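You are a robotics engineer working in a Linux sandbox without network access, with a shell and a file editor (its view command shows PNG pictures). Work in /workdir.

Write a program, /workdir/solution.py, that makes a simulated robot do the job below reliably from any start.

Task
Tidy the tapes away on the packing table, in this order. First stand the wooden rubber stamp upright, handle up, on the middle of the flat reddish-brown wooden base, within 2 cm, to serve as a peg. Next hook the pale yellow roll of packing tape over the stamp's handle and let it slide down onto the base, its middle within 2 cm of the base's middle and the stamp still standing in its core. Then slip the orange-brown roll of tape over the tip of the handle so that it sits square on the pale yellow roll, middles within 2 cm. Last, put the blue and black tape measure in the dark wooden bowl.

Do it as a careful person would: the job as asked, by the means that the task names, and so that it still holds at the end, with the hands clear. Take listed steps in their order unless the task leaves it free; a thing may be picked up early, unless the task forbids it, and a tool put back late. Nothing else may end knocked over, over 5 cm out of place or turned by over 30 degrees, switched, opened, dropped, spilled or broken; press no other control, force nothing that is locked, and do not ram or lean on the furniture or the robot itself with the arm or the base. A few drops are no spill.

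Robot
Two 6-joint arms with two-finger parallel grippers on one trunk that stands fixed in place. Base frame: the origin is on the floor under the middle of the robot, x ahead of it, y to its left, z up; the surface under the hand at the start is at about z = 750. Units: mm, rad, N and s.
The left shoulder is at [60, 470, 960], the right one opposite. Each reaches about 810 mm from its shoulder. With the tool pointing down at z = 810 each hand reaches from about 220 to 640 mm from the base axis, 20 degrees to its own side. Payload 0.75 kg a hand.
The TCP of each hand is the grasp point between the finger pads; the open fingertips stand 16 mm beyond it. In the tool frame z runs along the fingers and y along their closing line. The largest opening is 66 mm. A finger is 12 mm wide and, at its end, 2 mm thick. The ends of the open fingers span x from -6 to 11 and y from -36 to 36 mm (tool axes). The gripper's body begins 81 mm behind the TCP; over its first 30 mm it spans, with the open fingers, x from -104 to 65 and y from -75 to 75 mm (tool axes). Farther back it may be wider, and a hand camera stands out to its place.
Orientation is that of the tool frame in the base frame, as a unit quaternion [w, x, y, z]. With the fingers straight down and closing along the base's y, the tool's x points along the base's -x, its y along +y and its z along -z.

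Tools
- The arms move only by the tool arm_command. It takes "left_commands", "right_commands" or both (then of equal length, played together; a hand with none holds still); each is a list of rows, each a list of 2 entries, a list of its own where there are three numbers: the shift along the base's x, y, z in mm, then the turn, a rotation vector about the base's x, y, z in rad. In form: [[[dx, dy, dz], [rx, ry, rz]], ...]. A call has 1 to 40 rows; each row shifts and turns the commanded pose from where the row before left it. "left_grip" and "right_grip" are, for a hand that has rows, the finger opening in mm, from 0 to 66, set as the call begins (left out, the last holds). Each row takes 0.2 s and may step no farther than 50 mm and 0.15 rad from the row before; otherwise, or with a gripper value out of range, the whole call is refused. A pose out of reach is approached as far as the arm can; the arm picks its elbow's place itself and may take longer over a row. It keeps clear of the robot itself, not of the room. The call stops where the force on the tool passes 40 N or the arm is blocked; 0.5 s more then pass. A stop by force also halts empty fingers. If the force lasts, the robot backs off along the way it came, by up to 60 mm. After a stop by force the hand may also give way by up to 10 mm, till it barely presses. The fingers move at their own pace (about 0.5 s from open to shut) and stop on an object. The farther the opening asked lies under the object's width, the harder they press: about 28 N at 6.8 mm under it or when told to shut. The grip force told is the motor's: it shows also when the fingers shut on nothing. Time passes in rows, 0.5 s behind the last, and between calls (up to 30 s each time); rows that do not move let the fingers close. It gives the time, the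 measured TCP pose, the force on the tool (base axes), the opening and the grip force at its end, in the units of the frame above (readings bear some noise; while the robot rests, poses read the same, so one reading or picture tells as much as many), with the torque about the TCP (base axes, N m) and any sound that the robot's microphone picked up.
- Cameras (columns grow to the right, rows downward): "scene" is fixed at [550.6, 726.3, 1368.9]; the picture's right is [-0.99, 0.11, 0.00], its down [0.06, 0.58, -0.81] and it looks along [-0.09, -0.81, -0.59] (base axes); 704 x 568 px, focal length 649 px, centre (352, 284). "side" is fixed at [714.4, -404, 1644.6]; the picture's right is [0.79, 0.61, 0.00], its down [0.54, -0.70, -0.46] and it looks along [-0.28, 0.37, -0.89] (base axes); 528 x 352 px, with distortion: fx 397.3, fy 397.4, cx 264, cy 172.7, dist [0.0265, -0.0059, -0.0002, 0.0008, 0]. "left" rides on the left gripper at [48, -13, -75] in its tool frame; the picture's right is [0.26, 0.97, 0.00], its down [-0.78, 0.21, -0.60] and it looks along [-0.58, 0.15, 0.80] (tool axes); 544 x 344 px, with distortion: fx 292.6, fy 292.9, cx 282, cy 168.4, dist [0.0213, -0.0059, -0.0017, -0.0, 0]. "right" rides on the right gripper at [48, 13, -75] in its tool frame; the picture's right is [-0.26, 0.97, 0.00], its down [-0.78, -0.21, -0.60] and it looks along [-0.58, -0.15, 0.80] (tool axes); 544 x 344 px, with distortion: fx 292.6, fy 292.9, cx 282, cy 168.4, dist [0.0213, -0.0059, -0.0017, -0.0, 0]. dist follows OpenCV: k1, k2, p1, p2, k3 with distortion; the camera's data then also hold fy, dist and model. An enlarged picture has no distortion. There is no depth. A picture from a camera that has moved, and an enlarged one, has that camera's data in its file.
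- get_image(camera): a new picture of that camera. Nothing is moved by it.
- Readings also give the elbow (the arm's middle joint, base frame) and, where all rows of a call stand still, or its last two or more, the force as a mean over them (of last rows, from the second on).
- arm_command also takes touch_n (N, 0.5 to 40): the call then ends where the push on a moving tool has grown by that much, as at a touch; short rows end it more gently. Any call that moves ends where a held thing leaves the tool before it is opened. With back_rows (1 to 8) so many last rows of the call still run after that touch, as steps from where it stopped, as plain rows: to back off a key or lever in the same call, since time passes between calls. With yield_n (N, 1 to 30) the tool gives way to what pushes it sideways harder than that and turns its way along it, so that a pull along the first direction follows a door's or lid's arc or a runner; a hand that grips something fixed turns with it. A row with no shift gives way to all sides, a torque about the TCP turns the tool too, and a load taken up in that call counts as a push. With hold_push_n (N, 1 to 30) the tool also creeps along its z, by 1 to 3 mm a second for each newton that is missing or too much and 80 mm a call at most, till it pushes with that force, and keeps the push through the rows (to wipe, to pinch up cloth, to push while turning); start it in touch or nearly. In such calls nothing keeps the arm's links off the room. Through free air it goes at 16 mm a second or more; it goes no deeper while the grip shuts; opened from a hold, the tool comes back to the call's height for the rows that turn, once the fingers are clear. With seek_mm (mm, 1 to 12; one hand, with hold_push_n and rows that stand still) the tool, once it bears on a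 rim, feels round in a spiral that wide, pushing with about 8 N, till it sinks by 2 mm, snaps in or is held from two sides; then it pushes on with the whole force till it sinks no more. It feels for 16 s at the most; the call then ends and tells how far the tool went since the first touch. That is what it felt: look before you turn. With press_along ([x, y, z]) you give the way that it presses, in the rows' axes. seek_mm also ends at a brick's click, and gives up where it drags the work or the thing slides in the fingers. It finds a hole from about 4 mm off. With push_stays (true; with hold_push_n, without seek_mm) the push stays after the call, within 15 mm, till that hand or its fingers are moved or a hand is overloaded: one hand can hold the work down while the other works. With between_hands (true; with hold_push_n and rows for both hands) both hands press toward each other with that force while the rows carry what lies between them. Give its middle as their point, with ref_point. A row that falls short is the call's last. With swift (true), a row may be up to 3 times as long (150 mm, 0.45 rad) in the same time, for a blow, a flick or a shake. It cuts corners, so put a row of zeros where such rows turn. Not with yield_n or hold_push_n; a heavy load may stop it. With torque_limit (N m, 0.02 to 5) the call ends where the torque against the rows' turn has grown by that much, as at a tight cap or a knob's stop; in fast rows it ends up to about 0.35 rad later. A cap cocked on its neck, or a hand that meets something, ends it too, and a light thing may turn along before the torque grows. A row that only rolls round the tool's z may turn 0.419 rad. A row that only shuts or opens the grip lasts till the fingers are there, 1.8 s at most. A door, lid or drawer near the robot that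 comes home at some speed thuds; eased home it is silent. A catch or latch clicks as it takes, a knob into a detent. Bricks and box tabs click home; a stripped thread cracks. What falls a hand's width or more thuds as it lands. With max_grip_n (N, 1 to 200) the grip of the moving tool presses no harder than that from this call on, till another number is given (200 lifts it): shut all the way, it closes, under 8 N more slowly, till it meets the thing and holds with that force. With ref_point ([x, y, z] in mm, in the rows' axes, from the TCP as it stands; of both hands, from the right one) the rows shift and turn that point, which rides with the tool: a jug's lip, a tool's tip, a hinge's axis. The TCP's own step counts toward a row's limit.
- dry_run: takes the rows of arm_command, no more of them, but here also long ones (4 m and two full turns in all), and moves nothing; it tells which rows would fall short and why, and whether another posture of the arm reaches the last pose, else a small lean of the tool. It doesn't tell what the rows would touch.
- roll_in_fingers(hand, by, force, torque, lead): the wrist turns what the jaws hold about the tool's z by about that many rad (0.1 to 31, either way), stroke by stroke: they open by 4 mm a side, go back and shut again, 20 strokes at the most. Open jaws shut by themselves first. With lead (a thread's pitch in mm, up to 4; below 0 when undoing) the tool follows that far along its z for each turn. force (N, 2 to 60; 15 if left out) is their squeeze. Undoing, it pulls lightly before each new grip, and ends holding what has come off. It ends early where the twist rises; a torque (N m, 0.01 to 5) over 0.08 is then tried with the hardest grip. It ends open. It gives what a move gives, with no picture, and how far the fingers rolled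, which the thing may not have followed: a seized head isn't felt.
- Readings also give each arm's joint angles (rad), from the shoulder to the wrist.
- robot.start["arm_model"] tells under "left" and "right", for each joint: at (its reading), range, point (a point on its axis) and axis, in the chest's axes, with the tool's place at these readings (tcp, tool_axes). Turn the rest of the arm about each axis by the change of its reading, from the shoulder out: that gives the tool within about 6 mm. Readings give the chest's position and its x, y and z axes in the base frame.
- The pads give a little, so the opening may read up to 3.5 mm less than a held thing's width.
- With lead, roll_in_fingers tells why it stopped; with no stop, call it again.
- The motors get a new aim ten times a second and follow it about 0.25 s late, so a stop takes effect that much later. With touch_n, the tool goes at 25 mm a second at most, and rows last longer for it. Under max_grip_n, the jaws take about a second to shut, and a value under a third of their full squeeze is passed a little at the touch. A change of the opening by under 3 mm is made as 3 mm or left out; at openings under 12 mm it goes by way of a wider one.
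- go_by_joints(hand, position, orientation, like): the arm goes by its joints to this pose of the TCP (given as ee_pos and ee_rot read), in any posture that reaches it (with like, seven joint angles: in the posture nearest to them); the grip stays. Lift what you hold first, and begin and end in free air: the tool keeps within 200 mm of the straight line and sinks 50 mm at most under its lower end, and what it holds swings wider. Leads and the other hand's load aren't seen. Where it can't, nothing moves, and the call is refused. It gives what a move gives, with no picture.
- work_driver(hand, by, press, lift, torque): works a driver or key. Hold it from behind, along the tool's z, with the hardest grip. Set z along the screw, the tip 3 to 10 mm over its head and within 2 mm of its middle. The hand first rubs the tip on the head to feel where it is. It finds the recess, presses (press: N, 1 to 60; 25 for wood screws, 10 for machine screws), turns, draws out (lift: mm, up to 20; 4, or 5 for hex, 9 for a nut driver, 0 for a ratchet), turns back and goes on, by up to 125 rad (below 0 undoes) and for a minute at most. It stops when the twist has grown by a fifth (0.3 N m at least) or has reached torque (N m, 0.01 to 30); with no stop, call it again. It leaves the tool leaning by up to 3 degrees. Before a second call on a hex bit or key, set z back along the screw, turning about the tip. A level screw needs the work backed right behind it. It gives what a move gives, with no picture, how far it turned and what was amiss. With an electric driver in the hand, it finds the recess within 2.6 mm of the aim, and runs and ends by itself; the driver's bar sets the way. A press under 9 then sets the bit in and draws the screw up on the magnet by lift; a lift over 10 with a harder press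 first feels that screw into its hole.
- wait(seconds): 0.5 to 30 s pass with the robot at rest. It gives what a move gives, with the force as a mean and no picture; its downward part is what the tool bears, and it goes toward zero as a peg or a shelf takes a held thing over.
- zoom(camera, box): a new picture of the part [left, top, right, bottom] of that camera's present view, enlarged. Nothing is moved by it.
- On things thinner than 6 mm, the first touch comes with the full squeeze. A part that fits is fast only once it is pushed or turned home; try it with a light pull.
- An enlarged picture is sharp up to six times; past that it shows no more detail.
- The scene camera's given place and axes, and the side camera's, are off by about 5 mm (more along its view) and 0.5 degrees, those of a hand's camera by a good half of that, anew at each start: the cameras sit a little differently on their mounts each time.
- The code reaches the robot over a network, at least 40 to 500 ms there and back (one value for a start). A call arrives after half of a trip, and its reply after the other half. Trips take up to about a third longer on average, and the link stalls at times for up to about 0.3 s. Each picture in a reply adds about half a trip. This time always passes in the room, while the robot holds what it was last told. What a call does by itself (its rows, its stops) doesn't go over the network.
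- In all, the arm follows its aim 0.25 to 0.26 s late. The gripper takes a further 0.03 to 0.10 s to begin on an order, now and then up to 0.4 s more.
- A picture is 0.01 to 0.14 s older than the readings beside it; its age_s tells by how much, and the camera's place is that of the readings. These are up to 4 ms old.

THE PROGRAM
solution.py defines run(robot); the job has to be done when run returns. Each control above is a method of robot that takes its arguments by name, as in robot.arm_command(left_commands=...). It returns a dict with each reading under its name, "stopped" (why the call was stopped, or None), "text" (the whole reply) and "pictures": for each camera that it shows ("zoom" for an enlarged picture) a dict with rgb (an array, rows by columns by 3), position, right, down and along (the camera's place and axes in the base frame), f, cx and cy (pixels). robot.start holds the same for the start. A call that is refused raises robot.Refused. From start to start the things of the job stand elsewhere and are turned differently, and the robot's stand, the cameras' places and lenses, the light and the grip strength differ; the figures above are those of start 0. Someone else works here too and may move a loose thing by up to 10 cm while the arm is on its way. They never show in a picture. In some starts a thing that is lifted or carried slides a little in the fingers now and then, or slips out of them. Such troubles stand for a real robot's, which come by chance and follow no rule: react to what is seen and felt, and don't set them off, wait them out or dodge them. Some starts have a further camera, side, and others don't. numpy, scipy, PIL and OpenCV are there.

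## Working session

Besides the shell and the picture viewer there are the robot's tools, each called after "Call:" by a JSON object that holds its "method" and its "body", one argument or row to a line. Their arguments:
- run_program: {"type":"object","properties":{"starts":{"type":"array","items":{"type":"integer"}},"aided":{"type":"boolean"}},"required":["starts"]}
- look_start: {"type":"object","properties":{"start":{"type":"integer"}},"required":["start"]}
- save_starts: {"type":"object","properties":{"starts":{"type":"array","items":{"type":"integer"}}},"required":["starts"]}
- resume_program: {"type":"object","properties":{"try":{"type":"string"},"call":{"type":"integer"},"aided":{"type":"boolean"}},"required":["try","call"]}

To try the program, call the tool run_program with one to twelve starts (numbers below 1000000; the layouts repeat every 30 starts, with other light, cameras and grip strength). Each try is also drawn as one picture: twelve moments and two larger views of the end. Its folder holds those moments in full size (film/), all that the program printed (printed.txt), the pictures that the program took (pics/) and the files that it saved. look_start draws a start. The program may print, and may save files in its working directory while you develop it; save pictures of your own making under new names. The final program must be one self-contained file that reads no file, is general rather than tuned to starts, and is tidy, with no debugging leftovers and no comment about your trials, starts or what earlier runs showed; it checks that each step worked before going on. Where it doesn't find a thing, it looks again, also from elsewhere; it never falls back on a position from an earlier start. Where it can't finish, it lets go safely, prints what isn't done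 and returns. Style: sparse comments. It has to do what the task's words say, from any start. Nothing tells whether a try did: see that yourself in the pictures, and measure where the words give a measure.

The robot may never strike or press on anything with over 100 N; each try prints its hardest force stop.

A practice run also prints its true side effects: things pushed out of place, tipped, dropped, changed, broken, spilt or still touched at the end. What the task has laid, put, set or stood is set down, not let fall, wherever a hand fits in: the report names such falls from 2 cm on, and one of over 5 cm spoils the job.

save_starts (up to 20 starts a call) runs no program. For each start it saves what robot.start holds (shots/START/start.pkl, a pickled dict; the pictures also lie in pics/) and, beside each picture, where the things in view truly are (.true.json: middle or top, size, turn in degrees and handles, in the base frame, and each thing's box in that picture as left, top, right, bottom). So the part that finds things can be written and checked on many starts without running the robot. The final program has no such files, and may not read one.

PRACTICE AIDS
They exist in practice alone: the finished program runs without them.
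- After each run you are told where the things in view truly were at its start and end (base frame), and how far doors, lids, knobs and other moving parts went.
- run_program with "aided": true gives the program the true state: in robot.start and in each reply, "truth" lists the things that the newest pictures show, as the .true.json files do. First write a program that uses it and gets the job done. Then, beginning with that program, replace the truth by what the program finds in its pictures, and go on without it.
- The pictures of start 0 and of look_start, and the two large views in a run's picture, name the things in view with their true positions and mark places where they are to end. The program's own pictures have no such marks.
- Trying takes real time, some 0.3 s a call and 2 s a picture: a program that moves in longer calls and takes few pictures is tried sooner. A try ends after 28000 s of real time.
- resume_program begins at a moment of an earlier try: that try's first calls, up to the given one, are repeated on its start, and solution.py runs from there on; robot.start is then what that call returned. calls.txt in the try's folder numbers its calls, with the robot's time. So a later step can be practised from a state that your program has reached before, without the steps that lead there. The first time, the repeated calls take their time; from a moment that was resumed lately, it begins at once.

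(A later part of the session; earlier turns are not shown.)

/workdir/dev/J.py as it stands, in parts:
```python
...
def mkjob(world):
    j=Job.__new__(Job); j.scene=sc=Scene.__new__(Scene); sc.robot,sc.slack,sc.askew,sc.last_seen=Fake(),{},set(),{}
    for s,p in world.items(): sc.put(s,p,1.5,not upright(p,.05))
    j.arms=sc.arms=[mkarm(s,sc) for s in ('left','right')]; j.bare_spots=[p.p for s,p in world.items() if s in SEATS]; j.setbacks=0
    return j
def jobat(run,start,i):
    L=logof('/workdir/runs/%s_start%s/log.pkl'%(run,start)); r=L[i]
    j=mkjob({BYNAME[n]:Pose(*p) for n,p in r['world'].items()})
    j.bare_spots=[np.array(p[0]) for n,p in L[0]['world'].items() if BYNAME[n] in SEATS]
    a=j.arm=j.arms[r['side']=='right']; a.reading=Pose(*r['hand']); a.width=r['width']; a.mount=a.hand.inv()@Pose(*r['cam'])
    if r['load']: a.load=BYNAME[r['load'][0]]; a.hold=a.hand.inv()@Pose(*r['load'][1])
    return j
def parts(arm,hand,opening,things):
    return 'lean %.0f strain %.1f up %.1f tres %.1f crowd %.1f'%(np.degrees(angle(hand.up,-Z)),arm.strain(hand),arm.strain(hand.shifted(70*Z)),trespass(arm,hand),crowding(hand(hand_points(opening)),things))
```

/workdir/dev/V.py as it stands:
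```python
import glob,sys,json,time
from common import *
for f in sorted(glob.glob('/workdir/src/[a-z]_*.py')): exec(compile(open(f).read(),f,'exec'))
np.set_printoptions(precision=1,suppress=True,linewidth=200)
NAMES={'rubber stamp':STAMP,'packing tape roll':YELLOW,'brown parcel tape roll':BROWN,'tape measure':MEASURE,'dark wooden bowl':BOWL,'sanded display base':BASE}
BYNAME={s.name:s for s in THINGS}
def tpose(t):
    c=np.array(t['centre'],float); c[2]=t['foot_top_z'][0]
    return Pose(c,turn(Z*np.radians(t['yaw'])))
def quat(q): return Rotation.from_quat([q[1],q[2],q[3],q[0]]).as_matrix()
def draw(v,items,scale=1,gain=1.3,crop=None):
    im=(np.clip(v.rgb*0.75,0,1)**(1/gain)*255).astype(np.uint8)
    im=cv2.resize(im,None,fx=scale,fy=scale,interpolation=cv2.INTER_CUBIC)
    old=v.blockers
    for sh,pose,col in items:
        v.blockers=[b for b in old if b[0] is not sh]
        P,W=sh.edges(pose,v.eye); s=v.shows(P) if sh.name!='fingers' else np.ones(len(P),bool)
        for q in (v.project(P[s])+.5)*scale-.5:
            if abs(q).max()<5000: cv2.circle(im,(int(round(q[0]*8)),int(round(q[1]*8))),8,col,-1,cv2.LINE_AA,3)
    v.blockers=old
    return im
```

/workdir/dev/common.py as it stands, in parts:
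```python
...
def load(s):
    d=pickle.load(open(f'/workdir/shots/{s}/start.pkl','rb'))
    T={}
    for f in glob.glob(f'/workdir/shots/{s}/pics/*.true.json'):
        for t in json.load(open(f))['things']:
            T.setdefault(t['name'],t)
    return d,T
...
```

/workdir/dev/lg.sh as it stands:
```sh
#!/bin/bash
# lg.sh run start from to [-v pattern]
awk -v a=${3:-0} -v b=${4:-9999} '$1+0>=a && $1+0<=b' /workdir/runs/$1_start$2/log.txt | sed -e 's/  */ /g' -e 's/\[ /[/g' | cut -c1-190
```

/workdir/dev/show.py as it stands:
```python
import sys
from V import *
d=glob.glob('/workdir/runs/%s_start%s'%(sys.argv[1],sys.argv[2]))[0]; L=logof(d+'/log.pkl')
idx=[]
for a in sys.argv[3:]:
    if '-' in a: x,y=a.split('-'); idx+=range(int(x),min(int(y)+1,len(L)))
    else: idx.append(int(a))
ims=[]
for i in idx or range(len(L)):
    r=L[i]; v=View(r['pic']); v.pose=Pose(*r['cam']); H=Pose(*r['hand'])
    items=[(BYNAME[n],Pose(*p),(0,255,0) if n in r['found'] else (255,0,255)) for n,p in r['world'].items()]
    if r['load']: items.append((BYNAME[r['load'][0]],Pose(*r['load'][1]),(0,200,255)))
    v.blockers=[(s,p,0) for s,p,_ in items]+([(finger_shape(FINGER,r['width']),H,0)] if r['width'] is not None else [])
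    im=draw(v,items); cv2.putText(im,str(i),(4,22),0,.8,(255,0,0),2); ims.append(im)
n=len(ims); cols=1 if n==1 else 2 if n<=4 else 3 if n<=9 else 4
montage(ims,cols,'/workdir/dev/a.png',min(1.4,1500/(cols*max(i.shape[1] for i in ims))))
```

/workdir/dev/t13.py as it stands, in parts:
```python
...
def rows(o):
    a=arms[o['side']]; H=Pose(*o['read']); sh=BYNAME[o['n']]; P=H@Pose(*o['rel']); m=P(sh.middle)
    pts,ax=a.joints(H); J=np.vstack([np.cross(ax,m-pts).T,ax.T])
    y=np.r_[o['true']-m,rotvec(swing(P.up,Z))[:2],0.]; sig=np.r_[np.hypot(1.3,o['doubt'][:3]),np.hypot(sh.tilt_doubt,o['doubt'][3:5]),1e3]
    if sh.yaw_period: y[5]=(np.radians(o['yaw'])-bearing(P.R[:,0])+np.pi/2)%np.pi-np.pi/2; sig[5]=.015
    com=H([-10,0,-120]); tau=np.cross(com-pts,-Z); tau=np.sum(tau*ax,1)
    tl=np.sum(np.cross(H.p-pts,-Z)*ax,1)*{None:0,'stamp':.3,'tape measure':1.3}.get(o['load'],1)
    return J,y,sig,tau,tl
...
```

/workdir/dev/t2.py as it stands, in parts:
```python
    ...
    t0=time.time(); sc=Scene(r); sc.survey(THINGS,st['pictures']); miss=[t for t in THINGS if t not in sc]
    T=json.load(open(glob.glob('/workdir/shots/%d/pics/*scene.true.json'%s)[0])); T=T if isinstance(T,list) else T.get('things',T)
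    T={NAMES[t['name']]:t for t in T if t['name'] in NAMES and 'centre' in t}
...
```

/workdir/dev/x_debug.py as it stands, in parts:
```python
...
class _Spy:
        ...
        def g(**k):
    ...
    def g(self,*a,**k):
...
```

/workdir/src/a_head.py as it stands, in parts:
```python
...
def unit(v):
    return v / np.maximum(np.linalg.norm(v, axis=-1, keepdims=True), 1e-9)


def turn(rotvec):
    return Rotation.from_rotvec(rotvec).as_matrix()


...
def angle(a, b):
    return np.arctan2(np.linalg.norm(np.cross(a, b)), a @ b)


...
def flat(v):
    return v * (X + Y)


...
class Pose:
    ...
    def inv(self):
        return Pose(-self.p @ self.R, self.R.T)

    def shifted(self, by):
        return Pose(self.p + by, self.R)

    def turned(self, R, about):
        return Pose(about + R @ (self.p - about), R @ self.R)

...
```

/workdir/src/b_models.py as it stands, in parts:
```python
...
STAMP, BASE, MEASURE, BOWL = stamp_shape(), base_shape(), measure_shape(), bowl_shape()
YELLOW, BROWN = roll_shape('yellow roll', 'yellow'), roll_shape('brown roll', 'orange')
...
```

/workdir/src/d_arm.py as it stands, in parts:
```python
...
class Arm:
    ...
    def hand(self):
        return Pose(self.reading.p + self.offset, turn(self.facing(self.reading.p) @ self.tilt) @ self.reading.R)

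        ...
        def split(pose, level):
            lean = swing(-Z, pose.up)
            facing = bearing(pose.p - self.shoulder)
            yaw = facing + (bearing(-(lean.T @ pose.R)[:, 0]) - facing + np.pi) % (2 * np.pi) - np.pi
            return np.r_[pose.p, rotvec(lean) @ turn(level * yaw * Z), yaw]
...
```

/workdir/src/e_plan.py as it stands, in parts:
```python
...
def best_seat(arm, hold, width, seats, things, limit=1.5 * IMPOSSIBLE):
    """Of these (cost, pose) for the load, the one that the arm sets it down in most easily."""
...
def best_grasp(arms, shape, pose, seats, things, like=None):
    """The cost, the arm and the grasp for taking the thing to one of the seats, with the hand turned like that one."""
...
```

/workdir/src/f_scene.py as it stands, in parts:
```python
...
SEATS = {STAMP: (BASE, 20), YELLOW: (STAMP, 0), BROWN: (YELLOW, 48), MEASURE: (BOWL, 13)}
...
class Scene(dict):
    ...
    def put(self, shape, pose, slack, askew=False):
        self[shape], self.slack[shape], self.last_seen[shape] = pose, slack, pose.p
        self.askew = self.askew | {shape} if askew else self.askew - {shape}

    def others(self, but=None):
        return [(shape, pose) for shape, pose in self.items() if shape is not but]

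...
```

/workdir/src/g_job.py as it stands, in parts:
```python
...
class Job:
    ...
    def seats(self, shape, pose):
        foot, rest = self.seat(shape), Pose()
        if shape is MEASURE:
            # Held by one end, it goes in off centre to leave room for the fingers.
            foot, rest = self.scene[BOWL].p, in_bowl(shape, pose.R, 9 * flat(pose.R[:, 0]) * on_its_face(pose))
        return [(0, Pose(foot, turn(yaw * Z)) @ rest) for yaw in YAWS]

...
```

```bash
cd /workdir/dev; ./lg.sh 020 112 0 125 | cut -c1-170 | sed 's/the force on the tool passed its limit.*/FORCE/' | grep -v "^... TRUE.*tilt 0 foot 750"
```

```text
000 #0 world base [494 51 760] bowl [604 236 778] stamp [496 -365 789] yello [379 -205 774] brown [349 143 774] tape [461 402 784] missing []
000 PICK stamp
001 mv l 19 [-23 322 -60] -> [288.6 489.8 1047.8] F [3 -1 4] w 66.0 
002 mv r 3 [0 0 0] -> [270.3 -105. 1066.9] F [0 -1 -1] w 66.0 
003 mv r 22 [229 -160 -169] -> [495.6 -266.6 898.1] F [-20 -13 -1] w 66.0 
004 #1 stamp 0.87/0.93/1.00 | dtilt [0.6 1.9 1.3] doff [9.7 -6.4 0.9]
005 mv r 3 [0 0 0] -> [496.4 -267.2 897.5] F [-18 -12 -2] w 58.0 
006 mv r 6 [-12 -88 -10] -> [484.1 -352.5 877.7] F [17 11 -3] w 58.0 
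007 mv r 3 [-3 -5 -38] -> [484. -356.9 856. ] F [4 4 6] w 58.0 
008 #2 stamp 0.99/0.81/0.18 | dtilt [-0.2 0.1 -0.1] doff [-0.1 -2.5 0.1]
009 mv r 6 [-1 6 -40] -> [482.2 -354. 814.7] F [6 3 4] w 58.0 
010 mv r 3 [0 0 0] -> [482.1 -353.9 813.7] F [-1 -1 3] w 28.2 
010 TRUE stamp [482, -356, 789] yaw 90 tilt 2 foot 750
011 mv r 5 [6 5 49] -> [481.8 -353. 843.7] F [-3 -3 -10] w 28.2 
011 TRUE stamp [481, -355, 819] yaw 90 tilt 2 foot 780
012 #3 | dtilt [0. 0. 0.] doff [0. 0. 0.]
012 load [17.7 0.9 17.9] d [0.6 0.9 -1.4] tilt 2.2 0.86/0.67/0.50
012 PLACE right base
013 mv r 4 [-1 -1 41] -> [482.9 -351.8 883.9] F [0 -1 -9] w 28.2 
013 TRUE stamp [482, -353, 859] yaw 90 tilt 2 foot 820
014 mv r 31 [-156 425 -18] -> [332.1 69.5 878.5] F [-7 -18 2] w 28.2 
014 TRUE stamp [336, 62, 853] yaw -136 tilt 1 foot 814
015 mv r 2 [0 4 26] -> [332.4 72.7 882.2] F [5 10 -6] w 28.2 
015 TRUE stamp [337, 65, 857] yaw -136 tilt 1 foot 817
016 #4 base 0.96/0.93/0.72 brown 0.92/0.98/0.27 | dtilt [-1. -1. -1.6] doff [6.4 -5.3 -1.7]
016 load [18. 0.7 17.5] d [0.4 -0.1 -0.3] tilt 1.8 0.81/0.67/0.49 REL dist 146 err [2. 1.8 -0.4] true tilt 1
017 mv r 9 [147 -8 -17] -> [476.3 70.2 884.8] F [-17 -24 -2] w 28.2 
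017 TRUE stamp [478, 64, 859] yaw -135 tilt 1 foot 820
018 mv r 4 [0 -6 -42] -> [476.4 66.3 849.6] F [3 5 4] w 28.2 
018 TRUE stamp [478, 60, 824] yaw -135 tilt 1 foot 784
019 #5 | dtilt [0. 0. 0.] doff [0. 0. 0.]
019 load [18.3 0.9 17.3] d [0.3 0.1 -0.2] tilt 0.8 0.80/0.63/0.49
020 mv r 2 [2 2 -1] -> [477.9 65.8 843. ] F [-18 -24 1] w 27.9 
020 TRUE stamp [479, 60, 818] yaw -134 tilt 2 foot 777
021 #6 | dtilt [0. 0. 0.] doff [0. 0. 0.]
021 load [17.6 0.5 18.3] d [-0.7 -0.3 1. ] tilt 1.5 0.84/0.64/0.49
022 mv r 2 [-2 5 29] -> [477.9 67.4 845.6] F [19 27 -6] w 27.9 
022 TRUE stamp [480, 61, 820] yaw -134 tilt 1 foot 781
023 mv r 5 [-5 -6 -48] -> [476.5 66.1 834.4] F [4 5 8] w 27.9 
023 TRUE stamp [479, 60, 809] yaw -134 tilt 0 foot 770
024 mv r 2 [2 1 8] -> [476.4 66.2 834.4] F [-5 -8 2] w 27.9 
025 mv r 3 [0 0 0] -> [476.5 66.2 834.5] F [-1 0 0] w 36.9 
026 mv r 8 [3 4 88] -> [476.4 67.1 888.8] F [-2 -3 -10] w 36.9 
026 INSPECT stamp
027 mv r 3 [0 0 0] -> [476.5 67.6 890.9] F [2 4 -7] w 66.0 
028 mv r 9 [-114 -77 -1] -> [365.6 -7.5 907.6] F [11 18 -3] w 66.0 
029 #7 base 0.95/0.90/0.95 stamp 0.80/0.89/1.00 | dtilt [0.5 0.1 1. ] doff [-3.3 1.5 0.6]
029 world base [493 52 760] bowl [604 236 778] yello [379 -205 774] brown [344 146 774] tape [461 402 784] stamp [492 50 809]
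029 PICK yellow roll
030 mv r 3 [0 0 0] -> [364.6 -7.7 907.4] F [9 12 -3] w 66.0 
031 mv r 25 [126 -236 -30] -> [487.8 -241.8 893.9] F [-9 -4 -1] w 66.0 
032 mv r 2 [2 4 1] -> [490.9 -241.2 880. ] F [22 10 -1] w 66.0 
033 #8 yello 0.85/0.92/1.00 | dtilt [1.6 -0.3 -0.1] doff [0.6 -0.3 0.4]
034 mv r 3 [0 0 0] -> [490.6 -241.2 879.5] F [20 10 -2] w 35.0 
035 mv r 10 [-107 88 -52] -> [385.5 -155.3 845.1] F [-20 -11 2] w 35.0 
036 mv r 2 [1 2 -18] -> [385.7 -153. 829.1] F [-14 -7 4] w 35.0 
037 hunt yello 0 yello [379 -205 774]
037 #9 NO-yello | dtilt [0. 0. 0.] doff [0. 0. 0.]
037 TROUBLE the yellow roll has been lost from sight
037 RECOVER
038 mv r 3 [0 0 0] -> [386. -152.2 828. ] F [-1 0 0] w 47.1 
038 FIND yellow roll
039 hunt yello 0
039 #10 NO-yello | dtilt [0. 0. 0.] doff [0. 0. 0.]
040 mv r 4 [3 2 67] -> [384.4 -153. 873.5] F [-4 -2 -8] w 47.1 
041 mv r 30 [-142 4 95] -> [247.8 -145.2 989.4] F [-7 -14 -7] w 47.1 
042 hunt yello 0.8258386320179973 yello [454 -150 774]
042 #11 yello 0.84/0.98/0.86 | dtilt [-0.2 -0.2 -0. ] doff [-1.8 -0.1 1.6]
042 PICK yellow roll
043 mv r 3 [0 0 0] -> [247.9 -144.7 989.9] F [0 -2 -1] w 66.0 
044 mv r 20 [119 110 -98] -> [364.4 -33.1 890.1] F [-14 -24 -3] w 66.0 
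045 mv r 2 [-1 2 7] -> [364. -30.8 879. ] F [15 26 0] w 66.0 
046 #12 yello 0.80/0.99/1.00 | dtilt [-0.2 0.3 0.4] doff [2.2 -1.2 -0.9]
047 mv r 3 [0 0 0] -> [363.7 -31.2 878.5] F [15 24 -1] w 35.0 
048 mv r 11 [39 -133 -59] -> [404.1 -160.4 842. ] F [3 4 3] w 35.0 
049 mv r 2 [2 6 -13] -> [404.1 -161.7 826.9] F [-10 -16 5] w 35.0 
050 #13 yello 0.91/0.96/0.18 | dtilt [-0.3 1.2 0.1] doff [0.1 -2.7 -0.6]
051 mv r 2 [-1 7 0] -> [404. -155.7 826.8] F [-10 -17 4] w 35.0 
052 mv r 5 [3 -2 -33] -> [406.2 -156.1 795.1] F [-10 -15 6] w 35.0 
053 mv r 3 [0 0 0] -> [407.2 -155.9 794.9] F [-9 -13 6] w 13.9 
053 TRUE yello [442, -137, 775] yaw 122 tilt 1 foot 750
054 mv r 5 [0 2 47] -> [405.4 -156.5 820.5] F [5 7 -10] w 13.9 
054 TRUE yello [440, -137, 800] yaw 122 tilt 0 foot 776
055 #14 | dtilt [0. 0. 0.] doff [0. 0. 0.]
055 load [17.7 42.3 11.6] d [4. -1.6 -3.3] tilt 0.4 0.89/0.71/0.22
055 PLACE right stamp
056 mv r 7 [1 0 103] -> [407. -153.6 920.7] F [-1 -4 -11] w 13.9 
056 TRUE yello [441, -134, 899] yaw 122 tilt 0 foot 875
057 mv r 17 [-45 274 -19] -> [365.9 120.7 916.4] F [-9 -35 -3] w 13.9 
057 TRUE yello [358, 155, 894] yaw -168 tilt 0 foot 870
058 mv r 4 [0 -4 -50] -> [365.6 115.4 873.2] F [1 4 5] w 13.9 
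058 TRUE yello [359, 149, 850] yaw -169 tilt 1 foot 825
059 #15 base 0.93/0.76/0.40 stamp 0.84/0.86/0.81 | dtilt [0.1 -0.3 -0.9] doff [3.2 0.8 0.2]
059 load [17.7 41.8 12.3] d [0.1 -0.4 0.7] tilt 0.1 0.90/0.72/0.22 REL dist 151 err [0.7 1.5 3.5] true tilt 1
060 mv r 4 [1 3 82] -> [365.4 119.1 916.9] F [0 -5 -10] w 13.9 
060 TRUE yello [359, 153, 894] yaw -169 tilt 1 foot 869
061 mv r 10 [125 -96 -4] -> [487.4 24.8 920.1] F [15 26 -5] w 13.9 
061 TRUE yello [480, 58, 897] yaw -168 tilt 1 foot 872
062 mv r 4 [-3 1 -66] -> [488.3 25.6 885.9] F [3 4 4] w 13.9 
062 TRUE yello [481, 59, 863] yaw -168 tilt 2 foot 837
063 #16 | dtilt [0. 0. 0.] doff [0. 0. 0.]
063 load [16.8 41.9 13.6] d [-0.9 0. 1.3] tilt 0.7 0.81/0.70/0.22
063 HOOK right
064 mv r 8 [13 12 -22] -> [496.8 36.6 856.1] F [-21 -32 -1] w 13.9 
064 TRUE yello [483, 67, 829] yaw -168 tilt 14 foot 789
065 hunt stamp 0 stamp [492 50 809]
065 #17 NO-stamp | dtilt [0. 0. 0.] doff [0. 0. 0.]
065 load [17.4 41.7 13.2] d [0.6 -0.1 -0.4] tilt 14.7 0.88/0.66/0.22
066 mv r 2 [0 3 -1] -> [500.2 38.7 853.8] F [-19 -33 -2] w 13.9 
066 TRUE yello [487, 70, 827] yaw -169 tilt 13 foot 787
067 mv r 5 [-1 -3 -24] -> [498.1 37.9 831.3] F [3 7 3] w 13.9 
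067 TRUE stamp [480, 65, 809] yaw -133 tilt 0 foot 770
067 TRUE yello [485, 69, 804] yaw -169 tilt 13 foot 766
068 mv r 16 [-13 -8 17] -> [497.6 38.1 838.5] F [-20 -31 0] w 13.9 stopped in row 3 (right hand): FORCE
068 TRUE yello [484, 69, 812] yaw -168 tilt 13 foot 773
068 TROUBLE the right arm stopped in row 3 (right hand): FORCE
068 RECOVER
069 mv r 12 [-1 -1 95] -> [496.5 36.8 915.2] F [-11 -19 -1] w 13.9 right hand out of reach, approached as far as the arm can: row 10 (row 10: joint 2 at its end (1 is at 
069 TRUE yello [482, 68, 887] yaw -168 tilt 14 foot 848
069 PLACE right stamp
070 mv r 3 [0 0 23] -> [495.8 35.8 917.9] F [-8 -12 -3] w 13.9 right hand out of reach, approached as far as the arm can: row 2 (row 2: the arm is stretched; short by 9.0
070 TRUE yello [481, 66, 890] yaw -168 tilt 14 foot 850
071 mv r 10 [-135 84 20] -> [437.2 71.7 938.5] F [-15 -33 -5] w 13.6 stopped in row 7 (right hand): FORCE
071 TRUE yello [427, 104, 913] yaw -168 tilt 7 foot 881
071 TROUBLE the right arm stopped in row 7 (right hand): FORCE
071 RECOVER
071 PLACE right stamp
072 mv r 6 [-77 49 -21] -> [363.6 120.3 920.7] F [2 10 4] w 13.6 
072 TRUE yello [357, 155, 898] yaw -169 tilt 1 foot 873
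073 mv r 2 [-2 -1 37] -> [363. 119.4 924.1] F [7 22 -5] w 13.6 
073 TRUE yello [356, 154, 901] yaw -169 tilt 2 foot 876
074 mv r 4 [-2 -2 -85] -> [360.8 116.1 874.5] F [2 8 4] w 13.6 
074 TRUE yello [354, 150, 852] yaw -169 tilt 2 foot 826
075 #18 base 0.93/0.78/0.42 stamp 0.85/0.83/0.81 | dtilt [0.1 -0.1 0.1] doff [1.6 -3.5 1.1]
075 load [16.8 42. 13.8] d [-0.6 0.2 0.6] tilt 0.9 0.84/0.74/0.22 REL dist 151 err [-0.3 -1. 2.9] true tilt 2
076 mv r 4 [1 3 80] -> [359.9 118.1 917.9] F [0 -6 -9] w 13.6 
076 TRUE yello [353, 153, 895] yaw -169 tilt 2 foot 869
077 mv r 10 [128 -90 -5] -> [487.1 32.4 919. ] F [15 29 -4] w 13.6 
077 TRUE yello [480, 66, 896] yaw -168 tilt 1 foot 871
078 mv r 4 [-4 -1 -67] -> [486.1 27.9 883.6] F [3 5 5] w 13.6 
078 TRUE yello [479, 62, 860] yaw -169 tilt 1 foot 835
079 #19 | dtilt [0. 0. 0.] doff [0. 0. 0.]
079 load [16. 42.1 14.7] d [-0.8 0.1 0.9] tilt 0.3 0.86/0.66/0.22
079 HOOK right
080 mv r 8 [13 15 -20] -> [494.4 45.6 856.1] F [-19 -29 -2] w 13.6 
080 TRUE yello [481, 76, 828] yaw -168 tilt 13 foot 789
081 hunt stamp 0 stamp [492 52 809]
081 #20 NO-stamp | dtilt [0. 0. 0.] doff [0. 0. 0.]
081 load [16.6 42.1 14.2] d [0.6 -0. -0.5] tilt 14.0 0.90/0.60/0.22
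082 mv r 2 [3 -2 -2] -> [496.8 42.5 853.7] F [-15 -24 0] w 13.6 
082 TRUE yello [483, 74, 825] yaw -169 tilt 14 foot 785
083 mv r 5 [-3 2 -24] -> [497.9 42.9 832.6] F [8 12 4] w 13.6 
083 TRUE stamp [481, 70, 809] yaw -132 tilt 0 foot 770
083 TRUE yello [485, 74, 805] yaw -170 tilt 14 foot 765
084 mv r 16 [-12 -10 15] -> [494.9 42. 839.5] F [-18 -31 0] w 13.3 stopped in row 4 (right hand): FORCE
084 TRUE yello [483, 74, 812] yaw -170 tilt 11 foot 776
084 TROUBLE the right arm stopped in row 4 (right hand): FORCE
084 RECOVER
085 mv r 12 [-1 -1 93] -> [497. 45.6 907.4] F [-8 -11 0] w 13.3 right hand out of reach, approached as far as the arm can: row 6 (row 6: the arm is stretched; short by 7.
085 TRUE yello [485, 78, 880] yaw -169 tilt 9 foot 846
085 PLACE right stamp
086 mv r 3 [0 0 26] -> [494.5 41.5 907.8] F [-2 -4 -5] w 13.3 right hand out of reach, approached as far as the arm can: row 3 (row 3: the arm is stretched; short by 8.0 
086 TRUE yello [483, 74, 880] yaw -170 tilt 10 foot 844
087 mv r 10 [-136 83 26] -> [443.6 73.8 940.1] F [-16 -34 -6] w 13.3 stopped in row 6 (right hand): FORCE
087 TRUE yello [435, 108, 915] yaw -170 tilt 3 foot 887
087 TROUBLE the right arm stopped in row 6 (right hand): FORCE
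087 RECOVER
087 STOPOVERS yellow roll
087 PLACE right
088 mv r 31 [-61 -224 -28] -> [443.5 70.4 931.9] F [-15 -31 -5] w 13.3 stopped in row 4 (right hand): FORCE
088 TRUE yello [434, 104, 906] yaw -168 tilt 4 foot 877
088 TROUBLE the right arm stopped in row 4 (right hand): FORCE
088 RECOVER
089 mv r 2 [0 0 -5] -> [441.9 71.5 927.1] F [-14 -30 -4] w 13.3 
089 TRUE yello [432, 105, 901] yaw -168 tilt 5 foot 871
089 STOPOVERS yellow roll
089 PLACE right
090 mv r 30 [-59 -222 2] -> [441.2 69.1 925.7] F [-16 -33 -6] w 13.3 stopped in row 3 (right hand): FORCE
090 TRUE yello [430, 102, 899] yaw -168 tilt 6 foot 869
090 TROUBLE the right arm stopped in row 3 (right hand): FORCE
090 RECOVER
091 mv r 3 [0 0 3] -> [440.2 67.8 927.8] F [-16 -34 -6] w 13.3 
091 TRUE yello [429, 100, 901] yaw -168 tilt 7 foot 869
091 STOPOVERS yellow roll
091 PLACE right
092 mv r 30 [-57 -218 3] -> [439.5 66.9 929.8] F [-15 -32 -6] w 13.3 stopped in row 3 (right hand): FORCE
092 TRUE yello [428, 99, 903] yaw -167 tilt 7 foot 871
092 TROUBLE the right arm stopped in row 3 (right hand): FORCE
092 RECOVER
093 mv r 3 [0 0 0] -> [438.2 66.8 929.2] F [-8 -18 -3] w 13.3 
093 TRUE yello [426, 99, 902] yaw -167 tilt 8 foot 868
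093 STOPOVERS yellow roll
093 PLACE right
094 mv r 30 [-55 -217 3] -> [437.3 64.4 931.3] F [-15 -33 -6] w 13.3 stopped in row 3 (right hand): FORCE
094 TRUE yello [425, 96, 904] yaw -166 tilt 8 foot 870
094 TROUBLE the right arm stopped in row 3 (right hand): FORCE
094 RECOVER
095 mv r 3 [0 0 0] -> [436.7 64.8 931. ] F [-14 -31 -6] w 13.3 
095 STOPOVERS yellow roll
095 PLACE right
096 mv r 29 [-54 -215 2] -> [381.1 -148.5 941.4] F [-18 -8 -3] w 13.3 
096 TRUE yello [360, -187, 923] yaw -34 tilt 5 foot 895
097 mv r 2 [-3 1 8] -> [380.8 -147.9 935.7] F [22 11 -3] w 13.3 
097 TRUE yello [362, -186, 916] yaw -34 tilt 4 foot 887
098 mv r 7 [-1 -3 -122] -> [377.6 -149.6 831.1] F [5 2 4] w 13.3 
098 TRUE yello [358, -186, 812] yaw -34 tilt 4 foot 783
099 #21 | dtilt [0. 0. 0.] doff [0. 0. 0.]
099 load [14.5 42.3 17.3] d [-2.1 0.2 3.1] tilt 3.6 0.86/0.60/0.23
100 mv r 2 [9 3 19] -> [381.3 -151.5 830.3] F [4 1 -9] w 13.3 
100 TRUE yello [362, -189, 811] yaw -35 tilt 1 foot 786
101 mv r 5 [-3 0 -43] -> [383.6 -150.2 807.4] F [-4 -4 4] w 13.3 
101 TRUE yello [365, -187, 788] yaw -35 tilt 2 foot 762
102 #22 | dtilt [0. 0. 0.] doff [0. 0. 0.]
102 load [15.3 42.4 16.3] d [0.8 0.1 -1. ] tilt 0.6 0.92/0.58/0.23
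103 mv r 2 [1 3 0] -> [383.1 -149.3 805.1] F [-13 -10 4] w 13.3 
103 TRUE yello [364, -186, 785] yaw -35 tilt 2 foot 759
104 mv r 5 [1 -1 -17] -> [384. -146.8 792. ] F [-13 -10 9] w 13.3 
105 mv r 3 [-6 -4 -11] -> [384.3 -146.7 791.6] F [0 -1 16] w 13.3 
106 mv r 2 [2 3 8] -> [384.2 -146.7 791.6] F [0 -2 10] w 13.3 
107 mv r 3 [0 0 0] -> [384.2 -146.8 791.7] F [0 0 0] w 22.3 
108 mv r 8 [7 4 76] -> [383.4 -147. 843.7] F [-2 -1 -9] w 22.3 
108 INSPECT yellow roll
109 mv r 3 [0 0 0] -> [383.7 -146.4 844.8] F [0 1 -8] w 65.7 
110 mv r 10 [94 -97 14] -> [480.1 -238.9 860.1] F [20 12 -3] w 65.7 
111 #23 yello 0.80/0.93/1.00 | dtilt [0.4 -0.9 0.5] doff [-1.4 -1.2 -1.5]
111 world base [492 50 760] bowl [604 236 778] brown [344 146 774] tape [461 402 784] stamp [492 52 809] yello [382 -202 774]
111 PICK yellow roll
112 mv r 3 [0 0 0] -> [479.9 -239.4 860.2] F [16 9 -2] w 65.7 
113 mv r 3 [5 5 23] -> [483.2 -238.3 878. ] F [-3 -2 -9] w 65.7 
114 #24 yello 0.84/0.91/1.00 | dtilt [0. 0.1 0. ] doff [0.2 -0.2 -0. ]
115 mv r 3 [0 0 0] -> [483.9 -238.1 879.2] F [2 0 -8] w 34.7 
116 mv r 10 [-100 94 -55] -> [387.2 -143.2 844.1] F [-13 -7 2] w 34.7 
117 mv r 2 [3 -1 -17] -> [385. -143.3 827.4] F [-17 -10 4] w 34.7 
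118 #25 yello 0.93/0.84/0.17 | dtilt [-0.5 -1. 0.6] doff [-2.4 6.1 1.4]
119 mv r 2 [5 -8 -1] -> [393.3 -150.3 825.1] F [-17 -9 3] w 34.7 
120 mv r 5 [-7 1 -35] -> [390.3 -150.1 794.2] F [6 2 4] w 34.7 
121 mv r 3 [0 0 0] -> [389.9 -149.7 794. ] F [5 1 7] w 13.0 
122 mv r 5 [6 3 50] -> [390.3 -150. 820.4] F [10 5 -11] w 13.0 
122 TRUE yello [371, -187, 801] yaw -26 tilt 1 foot 776
123 #26 | dtilt [0. 0. 0.] doff [0. 0. 0.]
123 load [20.4 43.6 11.6] d [6.7 -0.3 -3.4] tilt 1.7 0.80/0.69/0.21
123 PLACE right stamp
124 mv r 8 [-3 -1 122] -> [391.6 -149.2 942.2] F [-2 -1 -11] w 12.7 
124 TRUE yello [371, -187, 921] yaw -26 tilt 1 foot 896
125 mv r 35 [-29 259 -20] -> [364.6 108.9 934.3] F [-8 -25 -2] w 12.7 
125 TRUE yello [358, 142, 904] yaw -160 tilt 5 foot 876
```

```bash
cd /workdir/dev; export OMP_NUM_THREADS=1; cat > t24.py <<'E'
from J import *
import re
j=mkjob({}); rows=[]
for d in sorted(glob.glob('/workdir/runs/0[12][05-9]_start*')+glob.glob('/workdir/runs/02[1-9]_start*')):
    try: P=pickle.load(open(d+'/paths.pkl','rb'))
    except: continue
    by={}
    for n,side,p,w in P: by.setdefault(n,[]).append((side,Pose(*p)))
    for l in open(d+'/log.txt'):
        m=re.match(r'(\d+) mv (\w) (\d+) .*F \[(.*?)\]',l)
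        if m and int(m[1]) in by:
            side=by[int(m[1])][0][0]; a=j.arms[side=='right']
            R=[np.linalg.norm(p.p-200*p.up-a.shoulder)/606 for _,p in by[int(m[1])]]
            F=np.array(m[4].split(),float)
            rows.append((R[-1],max(R),np.linalg.norm(F),'passed its limit' in l,d[-12:],int(m[1])))
r=np.array([x[:4] for x in rows],float)
for lo in np.arange(.8,1.0,.01):
    s=(r[:,0]>=lo)&(r[:,0]<lo+.01); t=(r[:,1]>=lo)&(r[:,1]<lo+.01)
    if s.any(): print('%.2f n=%d F90 %.0f Fmax %.0f | paths %d stops %d'%(lo,s.sum(),np.percentile(r[s,2],90),r[s,2].max(),t.sum(),r[t,3].sum()))
print([(x[4],x[5],round(x[1],3)) for x in rows if x[3]])
E
python t24.py | sed 's/np.float64//g'; python - <<'E'
import pickle,numpy as np
st=pickle.load(open('/workdir/shots/33/start.pkl','rb'));m=st['arm_model']['left']
j=np.array(m['point']+[m['tcp']])[[1,3,5,7]];print(np.linalg.norm(np.diff(j,axis=0),axis=1))
E
```

```text
0.80 n=74 F90 22 Fmax 26 | paths 76 stops 0
0.81 n=54 F90 22 Fmax 24 | paths 54 stops 0
0.82 n=78 F90 23 Fmax 25 | paths 76 stops 0
0.83 n=56 F90 24 Fmax 26 | paths 57 stops 0
0.84 n=71 F90 23 Fmax 27 | paths 73 stops 0
0.85 n=78 F90 23 Fmax 26 | paths 77 stops 0
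0.86 n=91 F90 25 Fmax 37 | paths 101 stops 0
0.87 n=105 F90 23 Fmax 28 | paths 111 stops 0
0.88 n=103 F90 24 Fmax 37 | paths 109 stops 0
0.89 n=127 F90 26 Fmax 36 | paths 150 stops 1
0.90 n=136 F90 26 Fmax 32 | paths 157 stops 0
0.91 n=115 F90 27 Fmax 34 | paths 141 stops 0
0.92 n=65 F90 27 Fmax 30 | paths 97 stops 0
0.93 n=59 F90 28 Fmax 39 | paths 86 stops 0
0.94 n=34 F90 33 Fmax 36 | paths 45 stops 0
0.95 n=21 F90 32 Fmax 37 | paths 32 stops 0
0.96 n=21 F90 36 Fmax 38 | paths 27 stops 3
0.97 n=8 F90 36 Fmax 38 | paths 13 stops 2
0.98 n=11 F90 38 Fmax 38 | paths 17 stops 2
0.99 n=5 F90 36 Fmax 37 | paths 13 stops 3
[('s/016_start8', 45, (0.999)), ('s/019_start5', 255, (0.551)), ('020_start112', 68, (0.978)), ('020_start112', 71, (1.0)), ('020_start112', 84, (0.986)), ('020_start112', 87, (0.996)), ('020_start112', 88, (0.972)), ('020_start112', 90, (0.969)), ('020_start112', 92, (0.969)), ('020_start112', 94, (0.969)), ('020_start112', 139, (0.981)), ('020_start123', 24, (0.892))]
[305.89248111 300.03354812 199.81233696]
```

```bash
cd /workdir/dev; export OMP_NUM_THREADS=1; sed -i 's/^def parts(arm,hand,opening,things):/def parts(arm,hand,opening,things):\n    ax=arm.joints(hand)[1]; pre="reach %.3f bend %.2f wring %.2f "%(np.linalg.norm(hand.p-200*hand.up-arm.shoulder)\/606,angle(ax[3],hand.up),signed_angle(ax[1],ax[4],ax[3]))/; s/    return .lean %.0f/    return pre+'"'"'lean %.0f/' J.py; cat > t21.py <<'E'
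from J import *
j=jobat('020',112,16); a=j.arm; th=j.scene.others()
S=j.seats(YELLOW,a.hand@a.hold); c,seat=best_seat(a,a.hold,a.width,S,th); print(c,parts(a,seat@a.hold.inv(),22,th))
for way in 1,-1:
    along=way*unit(flat(j.scene[STAMP].R[:,0])); foot=j.scene[STAMP].p+8*Z
    h=Pose(foot,seat.R).turned(turn(.25*np.cross(Z,along)),foot+31*along)@a.hold.inv()
    finger=unit(flat((seat@a.hold.inv()).p-seat.p)); print(along,along@finger,parts(a,h,22,th))
print(parts(a,seat.shifted(80*Z)@a.hold.inv(),22,th))
E
python t21.py
cat > t25.py <<'E'
from J import *
for s in range(30):
    T=json.load(open(glob.glob('/workdir/shots/%d/pics/*scene.true.json'%s)[0])); T=T if isinstance(T,list) else T.get('things',T)
    W={NAMES[t['name']]:tpose(t) for t in T if t['name'] in NAMES and 'centre' in t}
    if len(W)<6: print(s,'incomplete'); continue
    j=mkjob(W); sc=j.scene; out=[]
    for sh in SEATS:
        S=j.seats(sh,sc[sh]); c,a,g=best_grasp(j.arms,sh,sc[sh],S,sc.others(sh))
        if not g: out.append('%s NONE'%sh.name[:2]); sc.put(sh,S[0][1],1.5); continue
        c2,seat=best_seat(a,g.hand.inv(),g.width,S,sc.others(sh))
        R=lambda h: np.linalg.norm(h.p-200*h.up-a.shoulder)/606
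        h1,h2=sc[sh]@g.hand,seat@g.hand
        out.append('%s%s %4.1f+%4.1f l%2.0f r%.2f/%.2f'%(sh.name[:2],a.side[0].upper(),c-c2,c2,np.degrees(angle(h1.up,-Z)),R(h1),max(R(h2),R(h2.shifted(70*Z)))))
        sc.put(sh,seat,1.5)
    print('%2d'%s,W[BASE].p[:2].astype(int),' | '.join(out),flush=True)
E
time python t25.py
```

```text
13.228842745940852 reach 0.891 bend 0.65 wring -0.91 lean 46 strain 1.0 up 0.5 tres 0.0 crowd 10.2
[-0.7 -0.7  0. ] 0.5075001534350329 reach 0.823 bend 0.53 wring -1.58 lean 58 strain 20.5 up 7.4 tres 0.0 crowd 0.2
[ 0.7  0.7 -0. ] -0.5075001534350329 reach 0.977 bend 1.08 wring -0.53 lean 34 strain 4.7 up 99.1 tres 0.0 crowd 34.9
reach 0.899 bend 0.76 wring -0.76 lean 46 strain 0.5 up 0.6 tres 0.0 crowd 0.0
 0 [428 -77] stR  0.5+ 0.0 l20 r0.75/0.82 | yeR  0.1+ 2.0 l10 r0.69/0.84 | brL  0.7+ 0.3 l34 r0.83/0.92 | taL  1.8+ 3.6 l46 r0.74/0.96
 1 [407 -30] stR  0.2+ 0.1 l10 r0.60/0.90 | yeR  0.1+ 2.0 l10 r0.66/0.87 | brL  0.3+ 0.2 l20 r0.74/0.91 | taL  0.2+ 0.7 l27 r0.71/0.89
 2 [332  77] stR  0.7+ 0.0 l27 r0.53/0.89 | yeR  0.1+ 2.7 l10 r0.69/0.94 | brL  0.1+ 0.0 l 0 r0.58/0.83 | taL  2.4+ 0.5 l20 r0.60/0.91
 3 [365  40] stR  0.4+ 0.1 l20 r0.53/0.90 | yeR  0.0+ 2.2 l10 r0.77/0.91 | brL  0.0+ 0.0 l 0 r0.67/0.88 | taL  0.0+ 0.2 l10 r0.53/0.74
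 4 [429 -21] stR  0.4+ 0.0 l20 r0.54/0.88 | yeR  0.1+ 2.0 l10 r0.70/0.89 | brL  0.5+ 0.0 l27 r0.86/0.88 | taL  0.0+ 0.4 l10 r0.75/0.87
 5 [473 -58] stR  0.3+ 0.0 l20 r0.61/0.88 | yeR  0.1+ 2.0 l10 r0.72/0.90 | brR  0.8+ 0.0 l27 r0.92/0.88 | taL  0.1+ 0.3 l10 r0.54/0.82
 6 [394 -91] stR  0.1+ 0.0 l10 r0.75/0.82 | yeR  0.1+ 2.0 l10 r0.76/0.80 | brL  0.7+ 0.2 l34 r0.84/0.91 | taL  1.2+ 0.7 l34 r0.88/0.92
 7 [473  24] stR  0.7+ 0.2 l34 r0.86/0.91 | yeR  0.3+ 3.8 l20 r0.69/0.95 | brL  0.3+ 0.2 l20 r0.72/0.91 | taL  0.4+ 0.4 l20 r0.59/0.90
8 incomplete
 9 [422 -95] stR  0.0+ 0.1 l 0 r0.70/0.90 | yeR  0.2+ 2.0 l10 r0.64/0.83 | brR  0.0+ 0.0 l10 r0.87/0.85 | taL  0.0+ 0.0 l 0 r0.59/0.78
10 [411  -6] stR  0.3+ 0.0 l20 r0.68/0.88 | yeR  0.1+ 2.0 l10 r0.72/0.89 | brL  0.3+ 0.0 l20 r0.75/0.88 | taL  0.2+ 0.5 l20 r0.53/0.86
11 [425 -20] stR  0.3+ 0.0 l20 r0.68/0.88 | yeR  0.1+ 2.0 l10 r0.76/0.89 | brL  0.2+ 0.2 l20 r0.81/0.92 | taL  0.9+ 0.5 l10 r0.69/0.86
12 [436 -34] stR  0.4+ 0.0 l20 r0.60/0.87 | yeR  0.1+ 2.0 l10 r0.75/0.89 | brL  0.5+ 0.1 l27 r0.88/0.91 | taL  0.1+ 0.0 l 0 r0.59/0.79
13 [389  -8] stR  0.4+ 0.0 l20 r0.52/0.86 | yeR  0.1+ 2.0 l10 r0.77/0.88 | brL  0.1+ 0.2 l10 r0.73/0.91 | taL  0.1+ 0.5 l10 r0.47/0.82
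14 [389 -95] stR  0.0+ 0.0 l 0 r0.63/0.86 | yeR  0.1+ 2.0 l10 r0.71/0.79 | brR  0.6+ 0.2 l27 r0.92/0.81 | taL  0.1+ 0.7 l20 r0.76/0.87
15 [308 -82] stR  0.0+ 0.0 l 0 r0.59/0.80 | yeR  0.1+ 2.0 l10 r0.69/0.76 | brL  0.3+ 0.1 l20 r0.75/0.90 | taL  0.1+ 0.5 l10 r0.59/0.91
16 [464 -45] stR  0.4+ 0.0 l20 r0.60/0.89 | yeR  0.1+ 2.1 l10 r0.73/0.90 | brL  0.7+ 0.2 l34 r0.83/0.91 | taL  0.1+ 0.7 l20 r0.85/0.86
17 [422   3] stR  0.3+ 0.1 l20 r0.71/0.90 | yeR  0.1+ 2.2 l10 r0.70/0.91 | brL  0.2+ 0.0 l20 r0.82/0.88 | taL  0.0+ 0.5 l10 r0.68/0.85
18 [379  44] stR  0.5+ 0.1 l27 r0.75/0.89 | yeR  0.1+ 2.5 l10 r0.70/0.93 | brL  0.0+ 0.0 l 0 r0.74/0.88 | taL  0.2+ 0.8 l20 r0.65/0.91
19 incomplete
20 incomplete
21 [351  56] stR  0.3+ 0.1 l20 r0.66/0.91 | yeR  0.1+ 2.3 l10 r0.72/0.92 | brL  0.0+ 0.0 l 0 r0.70/0.88 | taL  0.2+ 0.4 l20 r0.47/0.86
22 [480  62] stR  1.0+ 0.7 l40 r0.80/0.94 | yeR  1.3+ 3.7 l46 r0.83/0.89 | brL  0.3+ 0.0 l20 r0.73/0.88 | taL  0.1+ 0.7 l20 r0.76/0.89
23 [357   2] stR  0.1+ 0.1 l10 r0.63/0.90 | yeR  0.1+ 2.0 l10 r0.72/0.88 | brL  0.0+ 0.1 l 0 r0.70/0.89 | taL  0.1+ 0.5 l20 r0.76/0.90
24 [466 -19] stR  0.3+ 0.2 l20 r0.62/0.92 | yeR  0.1+ 2.5 l10 r0.76/0.93 | brL  0.5+ 0.3 l27 r0.81/0.92 | taL  1.8+ 1.6 l40 r0.55/0.94
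25 [415 -94] stR  0.1+ 0.0 l 0 r0.51/0.89 | yeR  0.1+ 2.0 l10 r0.71/0.85 | brL  0.7+ 0.5 l34 r0.88/0.93 | taL  0.1+ 0.5 l20 r0.78/0.87
26 [338  28] stR  0.4+ 0.0 l20 r0.52/0.86 | yeR  0.0+ 2.0 l10 r0.78/0.88 | brL  0.0+ 0.0 l 0 r0.77/0.88 | taL  0.4+ 0.4 l20 r0.68/0.87
27 [425 -53] stR  0.2+ 0.0 l20 r0.80/0.84 | yeR  0.1+ 2.0 l10 r0.69/0.87 | brR  0.3+ 0.1 l27 r0.88/0.86 | taL  1.1+ 0.4 l20 r0.71/0.87
28 [ 334 -104] stR  0.3+ 0.0 l 0 r0.44/0.80 | yeR  0.2+ 2.0 l10 r0.66/0.76 | brR  0.1+ 0.0 l10 r0.88/0.75 | taL  0.4+ 0.1 l10 r0.49/0.87
29 [412 -12] stR  0.4+ 0.0 l20 r0.50/0.87 | yeR  0.2+ 2.0 l10 r0.64/0.89 | brL  0.4+ 0.1 l20 r0.67/0.89 | taL  1.5+ 1.1 l34 r0.54/0.94
real	0m38.381s
user	0m38.336s
sys	0m0.032s
```

```bash
cd /workdir/dev; ./lg.sh 020 123 14 50 | cut -c1-170 | sed 's/the force on the tool passed its limit.*/FORCE/' | grep -v "^... TRUE.*tilt 0 foot 750"
```

```text
014 mv r 27 [22 301 -7] -> [314.2 26.9 885.9] F [-10 -19 -2] w 29.6 
014 TRUE stamp [316, 19, 849] yaw -152 tilt 5 foot 807
015 mv r 2 [-3 2 10] -> [312.2 28.5 875.9] F [12 21 -3] w 29.6 
015 TRUE stamp [315, 21, 839] yaw -152 tilt 3 foot 798
016 #4 base 0.88/0.99/0.50 | dtilt [1.7 0.6 -0.7] doff [-12.4 -2.5 15.8]
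016 load [11.5 -0. 26.4] d [0.3 -0.2 0.5] tilt 1.4 0.82/0.61/0.71 REL dist 77 err [16.3 17.6 24.7] true tilt 3
017 mv r 6 [72 22 -50] -> [382.3 53.2 846.5] F [-11 -16 3] w 29.6 
017 TRUE stamp [385, 47, 810] yaw -151 tilt 2 foot 770
018 mv r 2 [0 -3 -17] -> [384.9 55.1 845.2] F [5 11 16] w 29.6 
018 TRUE stamp [388, 49, 809] yaw -151 tilt 1 foot 770
019 #5 base 0.98/0.93/0.24 | dtilt [-0.6 0.2 0.5] doff [3.3 -5.4 -2. ]
019 load [11.3 -0. 25.5] d [-0.2 -0. -0.9] tilt 1.1 0.83/0.59/0.69 REL dist 8 err [8.3 21.7 22.9] true tilt 1
020 mv r 2 [-8 8 -6] -> [385.3 59.5 845.4] F [-10 -20 14] w 29.6 
020 TRUE stamp [389, 53, 809] yaw -152 tilt 1 foot 770
021 mv r 2 [-9 -2 -14] -> [384.9 60.1 845.4] F [4 0 24] w 29.6 
022 mv r 2 [-6 0 -10] -> [384.4 61.2 845.1] F [15 14 30] w 29.6 
023 mv r 2 [-6 -2 -10] -> [383.8 62. 845.2] F [6 0 31] w 29.6 
024 mv r 3 [-5 -3 -13] -> [384.2 61.1 845.6] F [-7 -11 -1] w 29.6 stopped in row 3 (right hand): FORCE
024 TROUBLE the right arm stopped in row 3 (right hand): FORCE
024 RECOVER
025 mv r 3 [2 3 29] -> [383.8 60.7 850.6] F [1 0 -10] w 29.6 
025 TRUE stamp [387, 55, 814] yaw -152 tilt 1 foot 774
025 PLACE right base
026 mv r 3 [0 -1 23] -> [384.7 61.5 871.8] F [0 -1 -9] w 29.6 
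026 TRUE stamp [388, 56, 835] yaw -152 tilt 1 foot 795
027 mv r 9 [-148 -6 -10] -> [239.3 57.5 875.5] F [6 18 -6] w 29.6 
027 TRUE stamp [244, 51, 838] yaw -152 tilt 1 foot 798
028 mv r 2 [1 -4 -36] -> [238.3 56.5 863.1] F [-2 -3 4] w 29.6 
028 TRUE stamp [244, 49, 826] yaw -152 tilt 2 foot 786
029 #6 base 0.82/0.97/0.72 brown 0.82/0.94/0.56 | dtilt [1.4 1.5 0.8] doff [13.1 5.6 -9.7]
029 load [11.6 0.2 25.2] d [0.3 0.3 -0.3] tilt 2.4 0.85/0.78/0.70 REL dist 129 err [4.1 9.8 15.4] true tilt 2
030 mv r 8 [128 -1 -3] -> [363.1 51.6 855.5] F [-12 -19 0] w 29.6 
030 TRUE stamp [368, 46, 819] yaw -152 tilt 2 foot 779
031 mv r 2 [3 1 -11] -> [367.5 54.6 846.1] F [-11 -20 2] w 29.6 
031 TRUE stamp [372, 48, 810] yaw -152 tilt 2 foot 770
032 #7 base 0.92/0.97/0.29 | dtilt [-0. -0.3 0. ] doff [-0.7 0.5 -3.1]
032 load [11.4 0. 25.3] d [-0.2 -0.2 0.1] tilt 0.4 0.84/0.62/0.69 REL dist 1 err [2.1 9.2 10.2] true tilt 2
033 mv r 2 [-2 -1 21] -> [365.4 52.2 846.3] F [14 23 -2] w 29.6 
033 TRUE stamp [369, 47, 810] yaw -153 tilt 1 foot 770
034 #8 base 0.84/0.96/0.30 | dtilt [-0.1 -0.1 -0. ] doff [-0. -0.1 -1.1]
034 load [11.4 0. 25.3] d [0. 0. -0.] tilt 0.4 0.85/0.71/0.69 REL dist 3 err [1.9 8.7 9.3] true tilt 1
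035 mv r 5 [-1 -5 -43] -> [368. 54.2 844.9] F [-1 -1 16] w 29.6 
035 TRUE stamp [372, 48, 809] yaw -152 tilt 0 foot 770
036 mv r 2 [1 2 15] -> [368.5 54.1 845.1] F [2 5 6] w 29.6 
037 mv r 3 [0 0 0] -> [368.1 53. 843.2] F [1 3 3] w 38.6 
038 mv r 8 [3 5 86] -> [370.5 54.6 895.9] F [2 3 -8] w 38.6 
038 INSPECT stamp
039 mv r 3 [0 0 0] -> [370.8 54.8 897.4] F [6 9 -5] w 65.5 
040 mv r 9 [-96 -103 0] -> [276.7 -47.6 913.4] F [9 16 -2] w 65.5 
041 #9 base 0.97/0.96/0.95 yello 0.82/0.97/0.56 stamp 0.80/0.87/1.00 | dtilt [-1.6 -0.2 -1.6] doff [3.5 3.8 -7.8]
041 world base [374 38 760] bowl [446 403 778] yello [395 -109 774] brown [351 200 774] tape [301 327 784] stamp [381 45 809]
041 PICK yellow roll
042 mv r 3 [0 0 0] -> [276. -47.9 913.6] F [8 13 -2] w 65.5 
043 mv r 12 [29 -192 -21] -> [303.8 -236.1 902.2] F [10 10 -5] w 65.5 
044 mv r 2 [2 -3 -24] -> [304.9 -239.3 888.2] F [1 2 7] w 65.5 
045 #10 yello 0.85/0.86/1.00 | dtilt [0.3 -0. -0.1] doff [0.5 -0.5 1.1]
046 mv r 3 [0 0 0] -> [305.5 -239.8 886.2] F [2 1 6] w 34.5 
047 mv r 10 [115 120 -33] -> [419.1 -123.4 849.6] F [-11 -13 0] w 34.5 
048 mv r 2 [-5 -2 -19] -> [416. -121.2 835.6] F [3 2 6] w 34.5 
049 #11 yello 0.91/0.87/0.38 | dtilt [-0.3 0.1 -0.2] doff [0. 1.7 0.8]
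050 mv r 2 [6 -3 17] -> [418.5 -127.7 831.8] F [14 14 -6] w 34.5 
```

```bash
cd /workdir/dev; python show.py 020 123 4-7; ./lg.sh 020 123 0 13 | grep '#' | cut -c1-200
```

```text
000 #0 world base [365 37 760] bowl [446 403 778] stamp [299 -288 789] yello [384 -110 774] brown [338 187 774] tape [301 327 784] missing []
004 #1 stamp 0.88/0.90/0.83 | dtilt [-4.3 0.5 0.6] doff [6.9 -10.1 0.3]
008 #2 stamp 0.92/0.86/0.53 | dtilt [0.9 -0.1 0.3] doff [-0.1 -1.2 0.2]
012 #3 | dtilt [0. 0. 0.] doff [0. 0. 0.]
```

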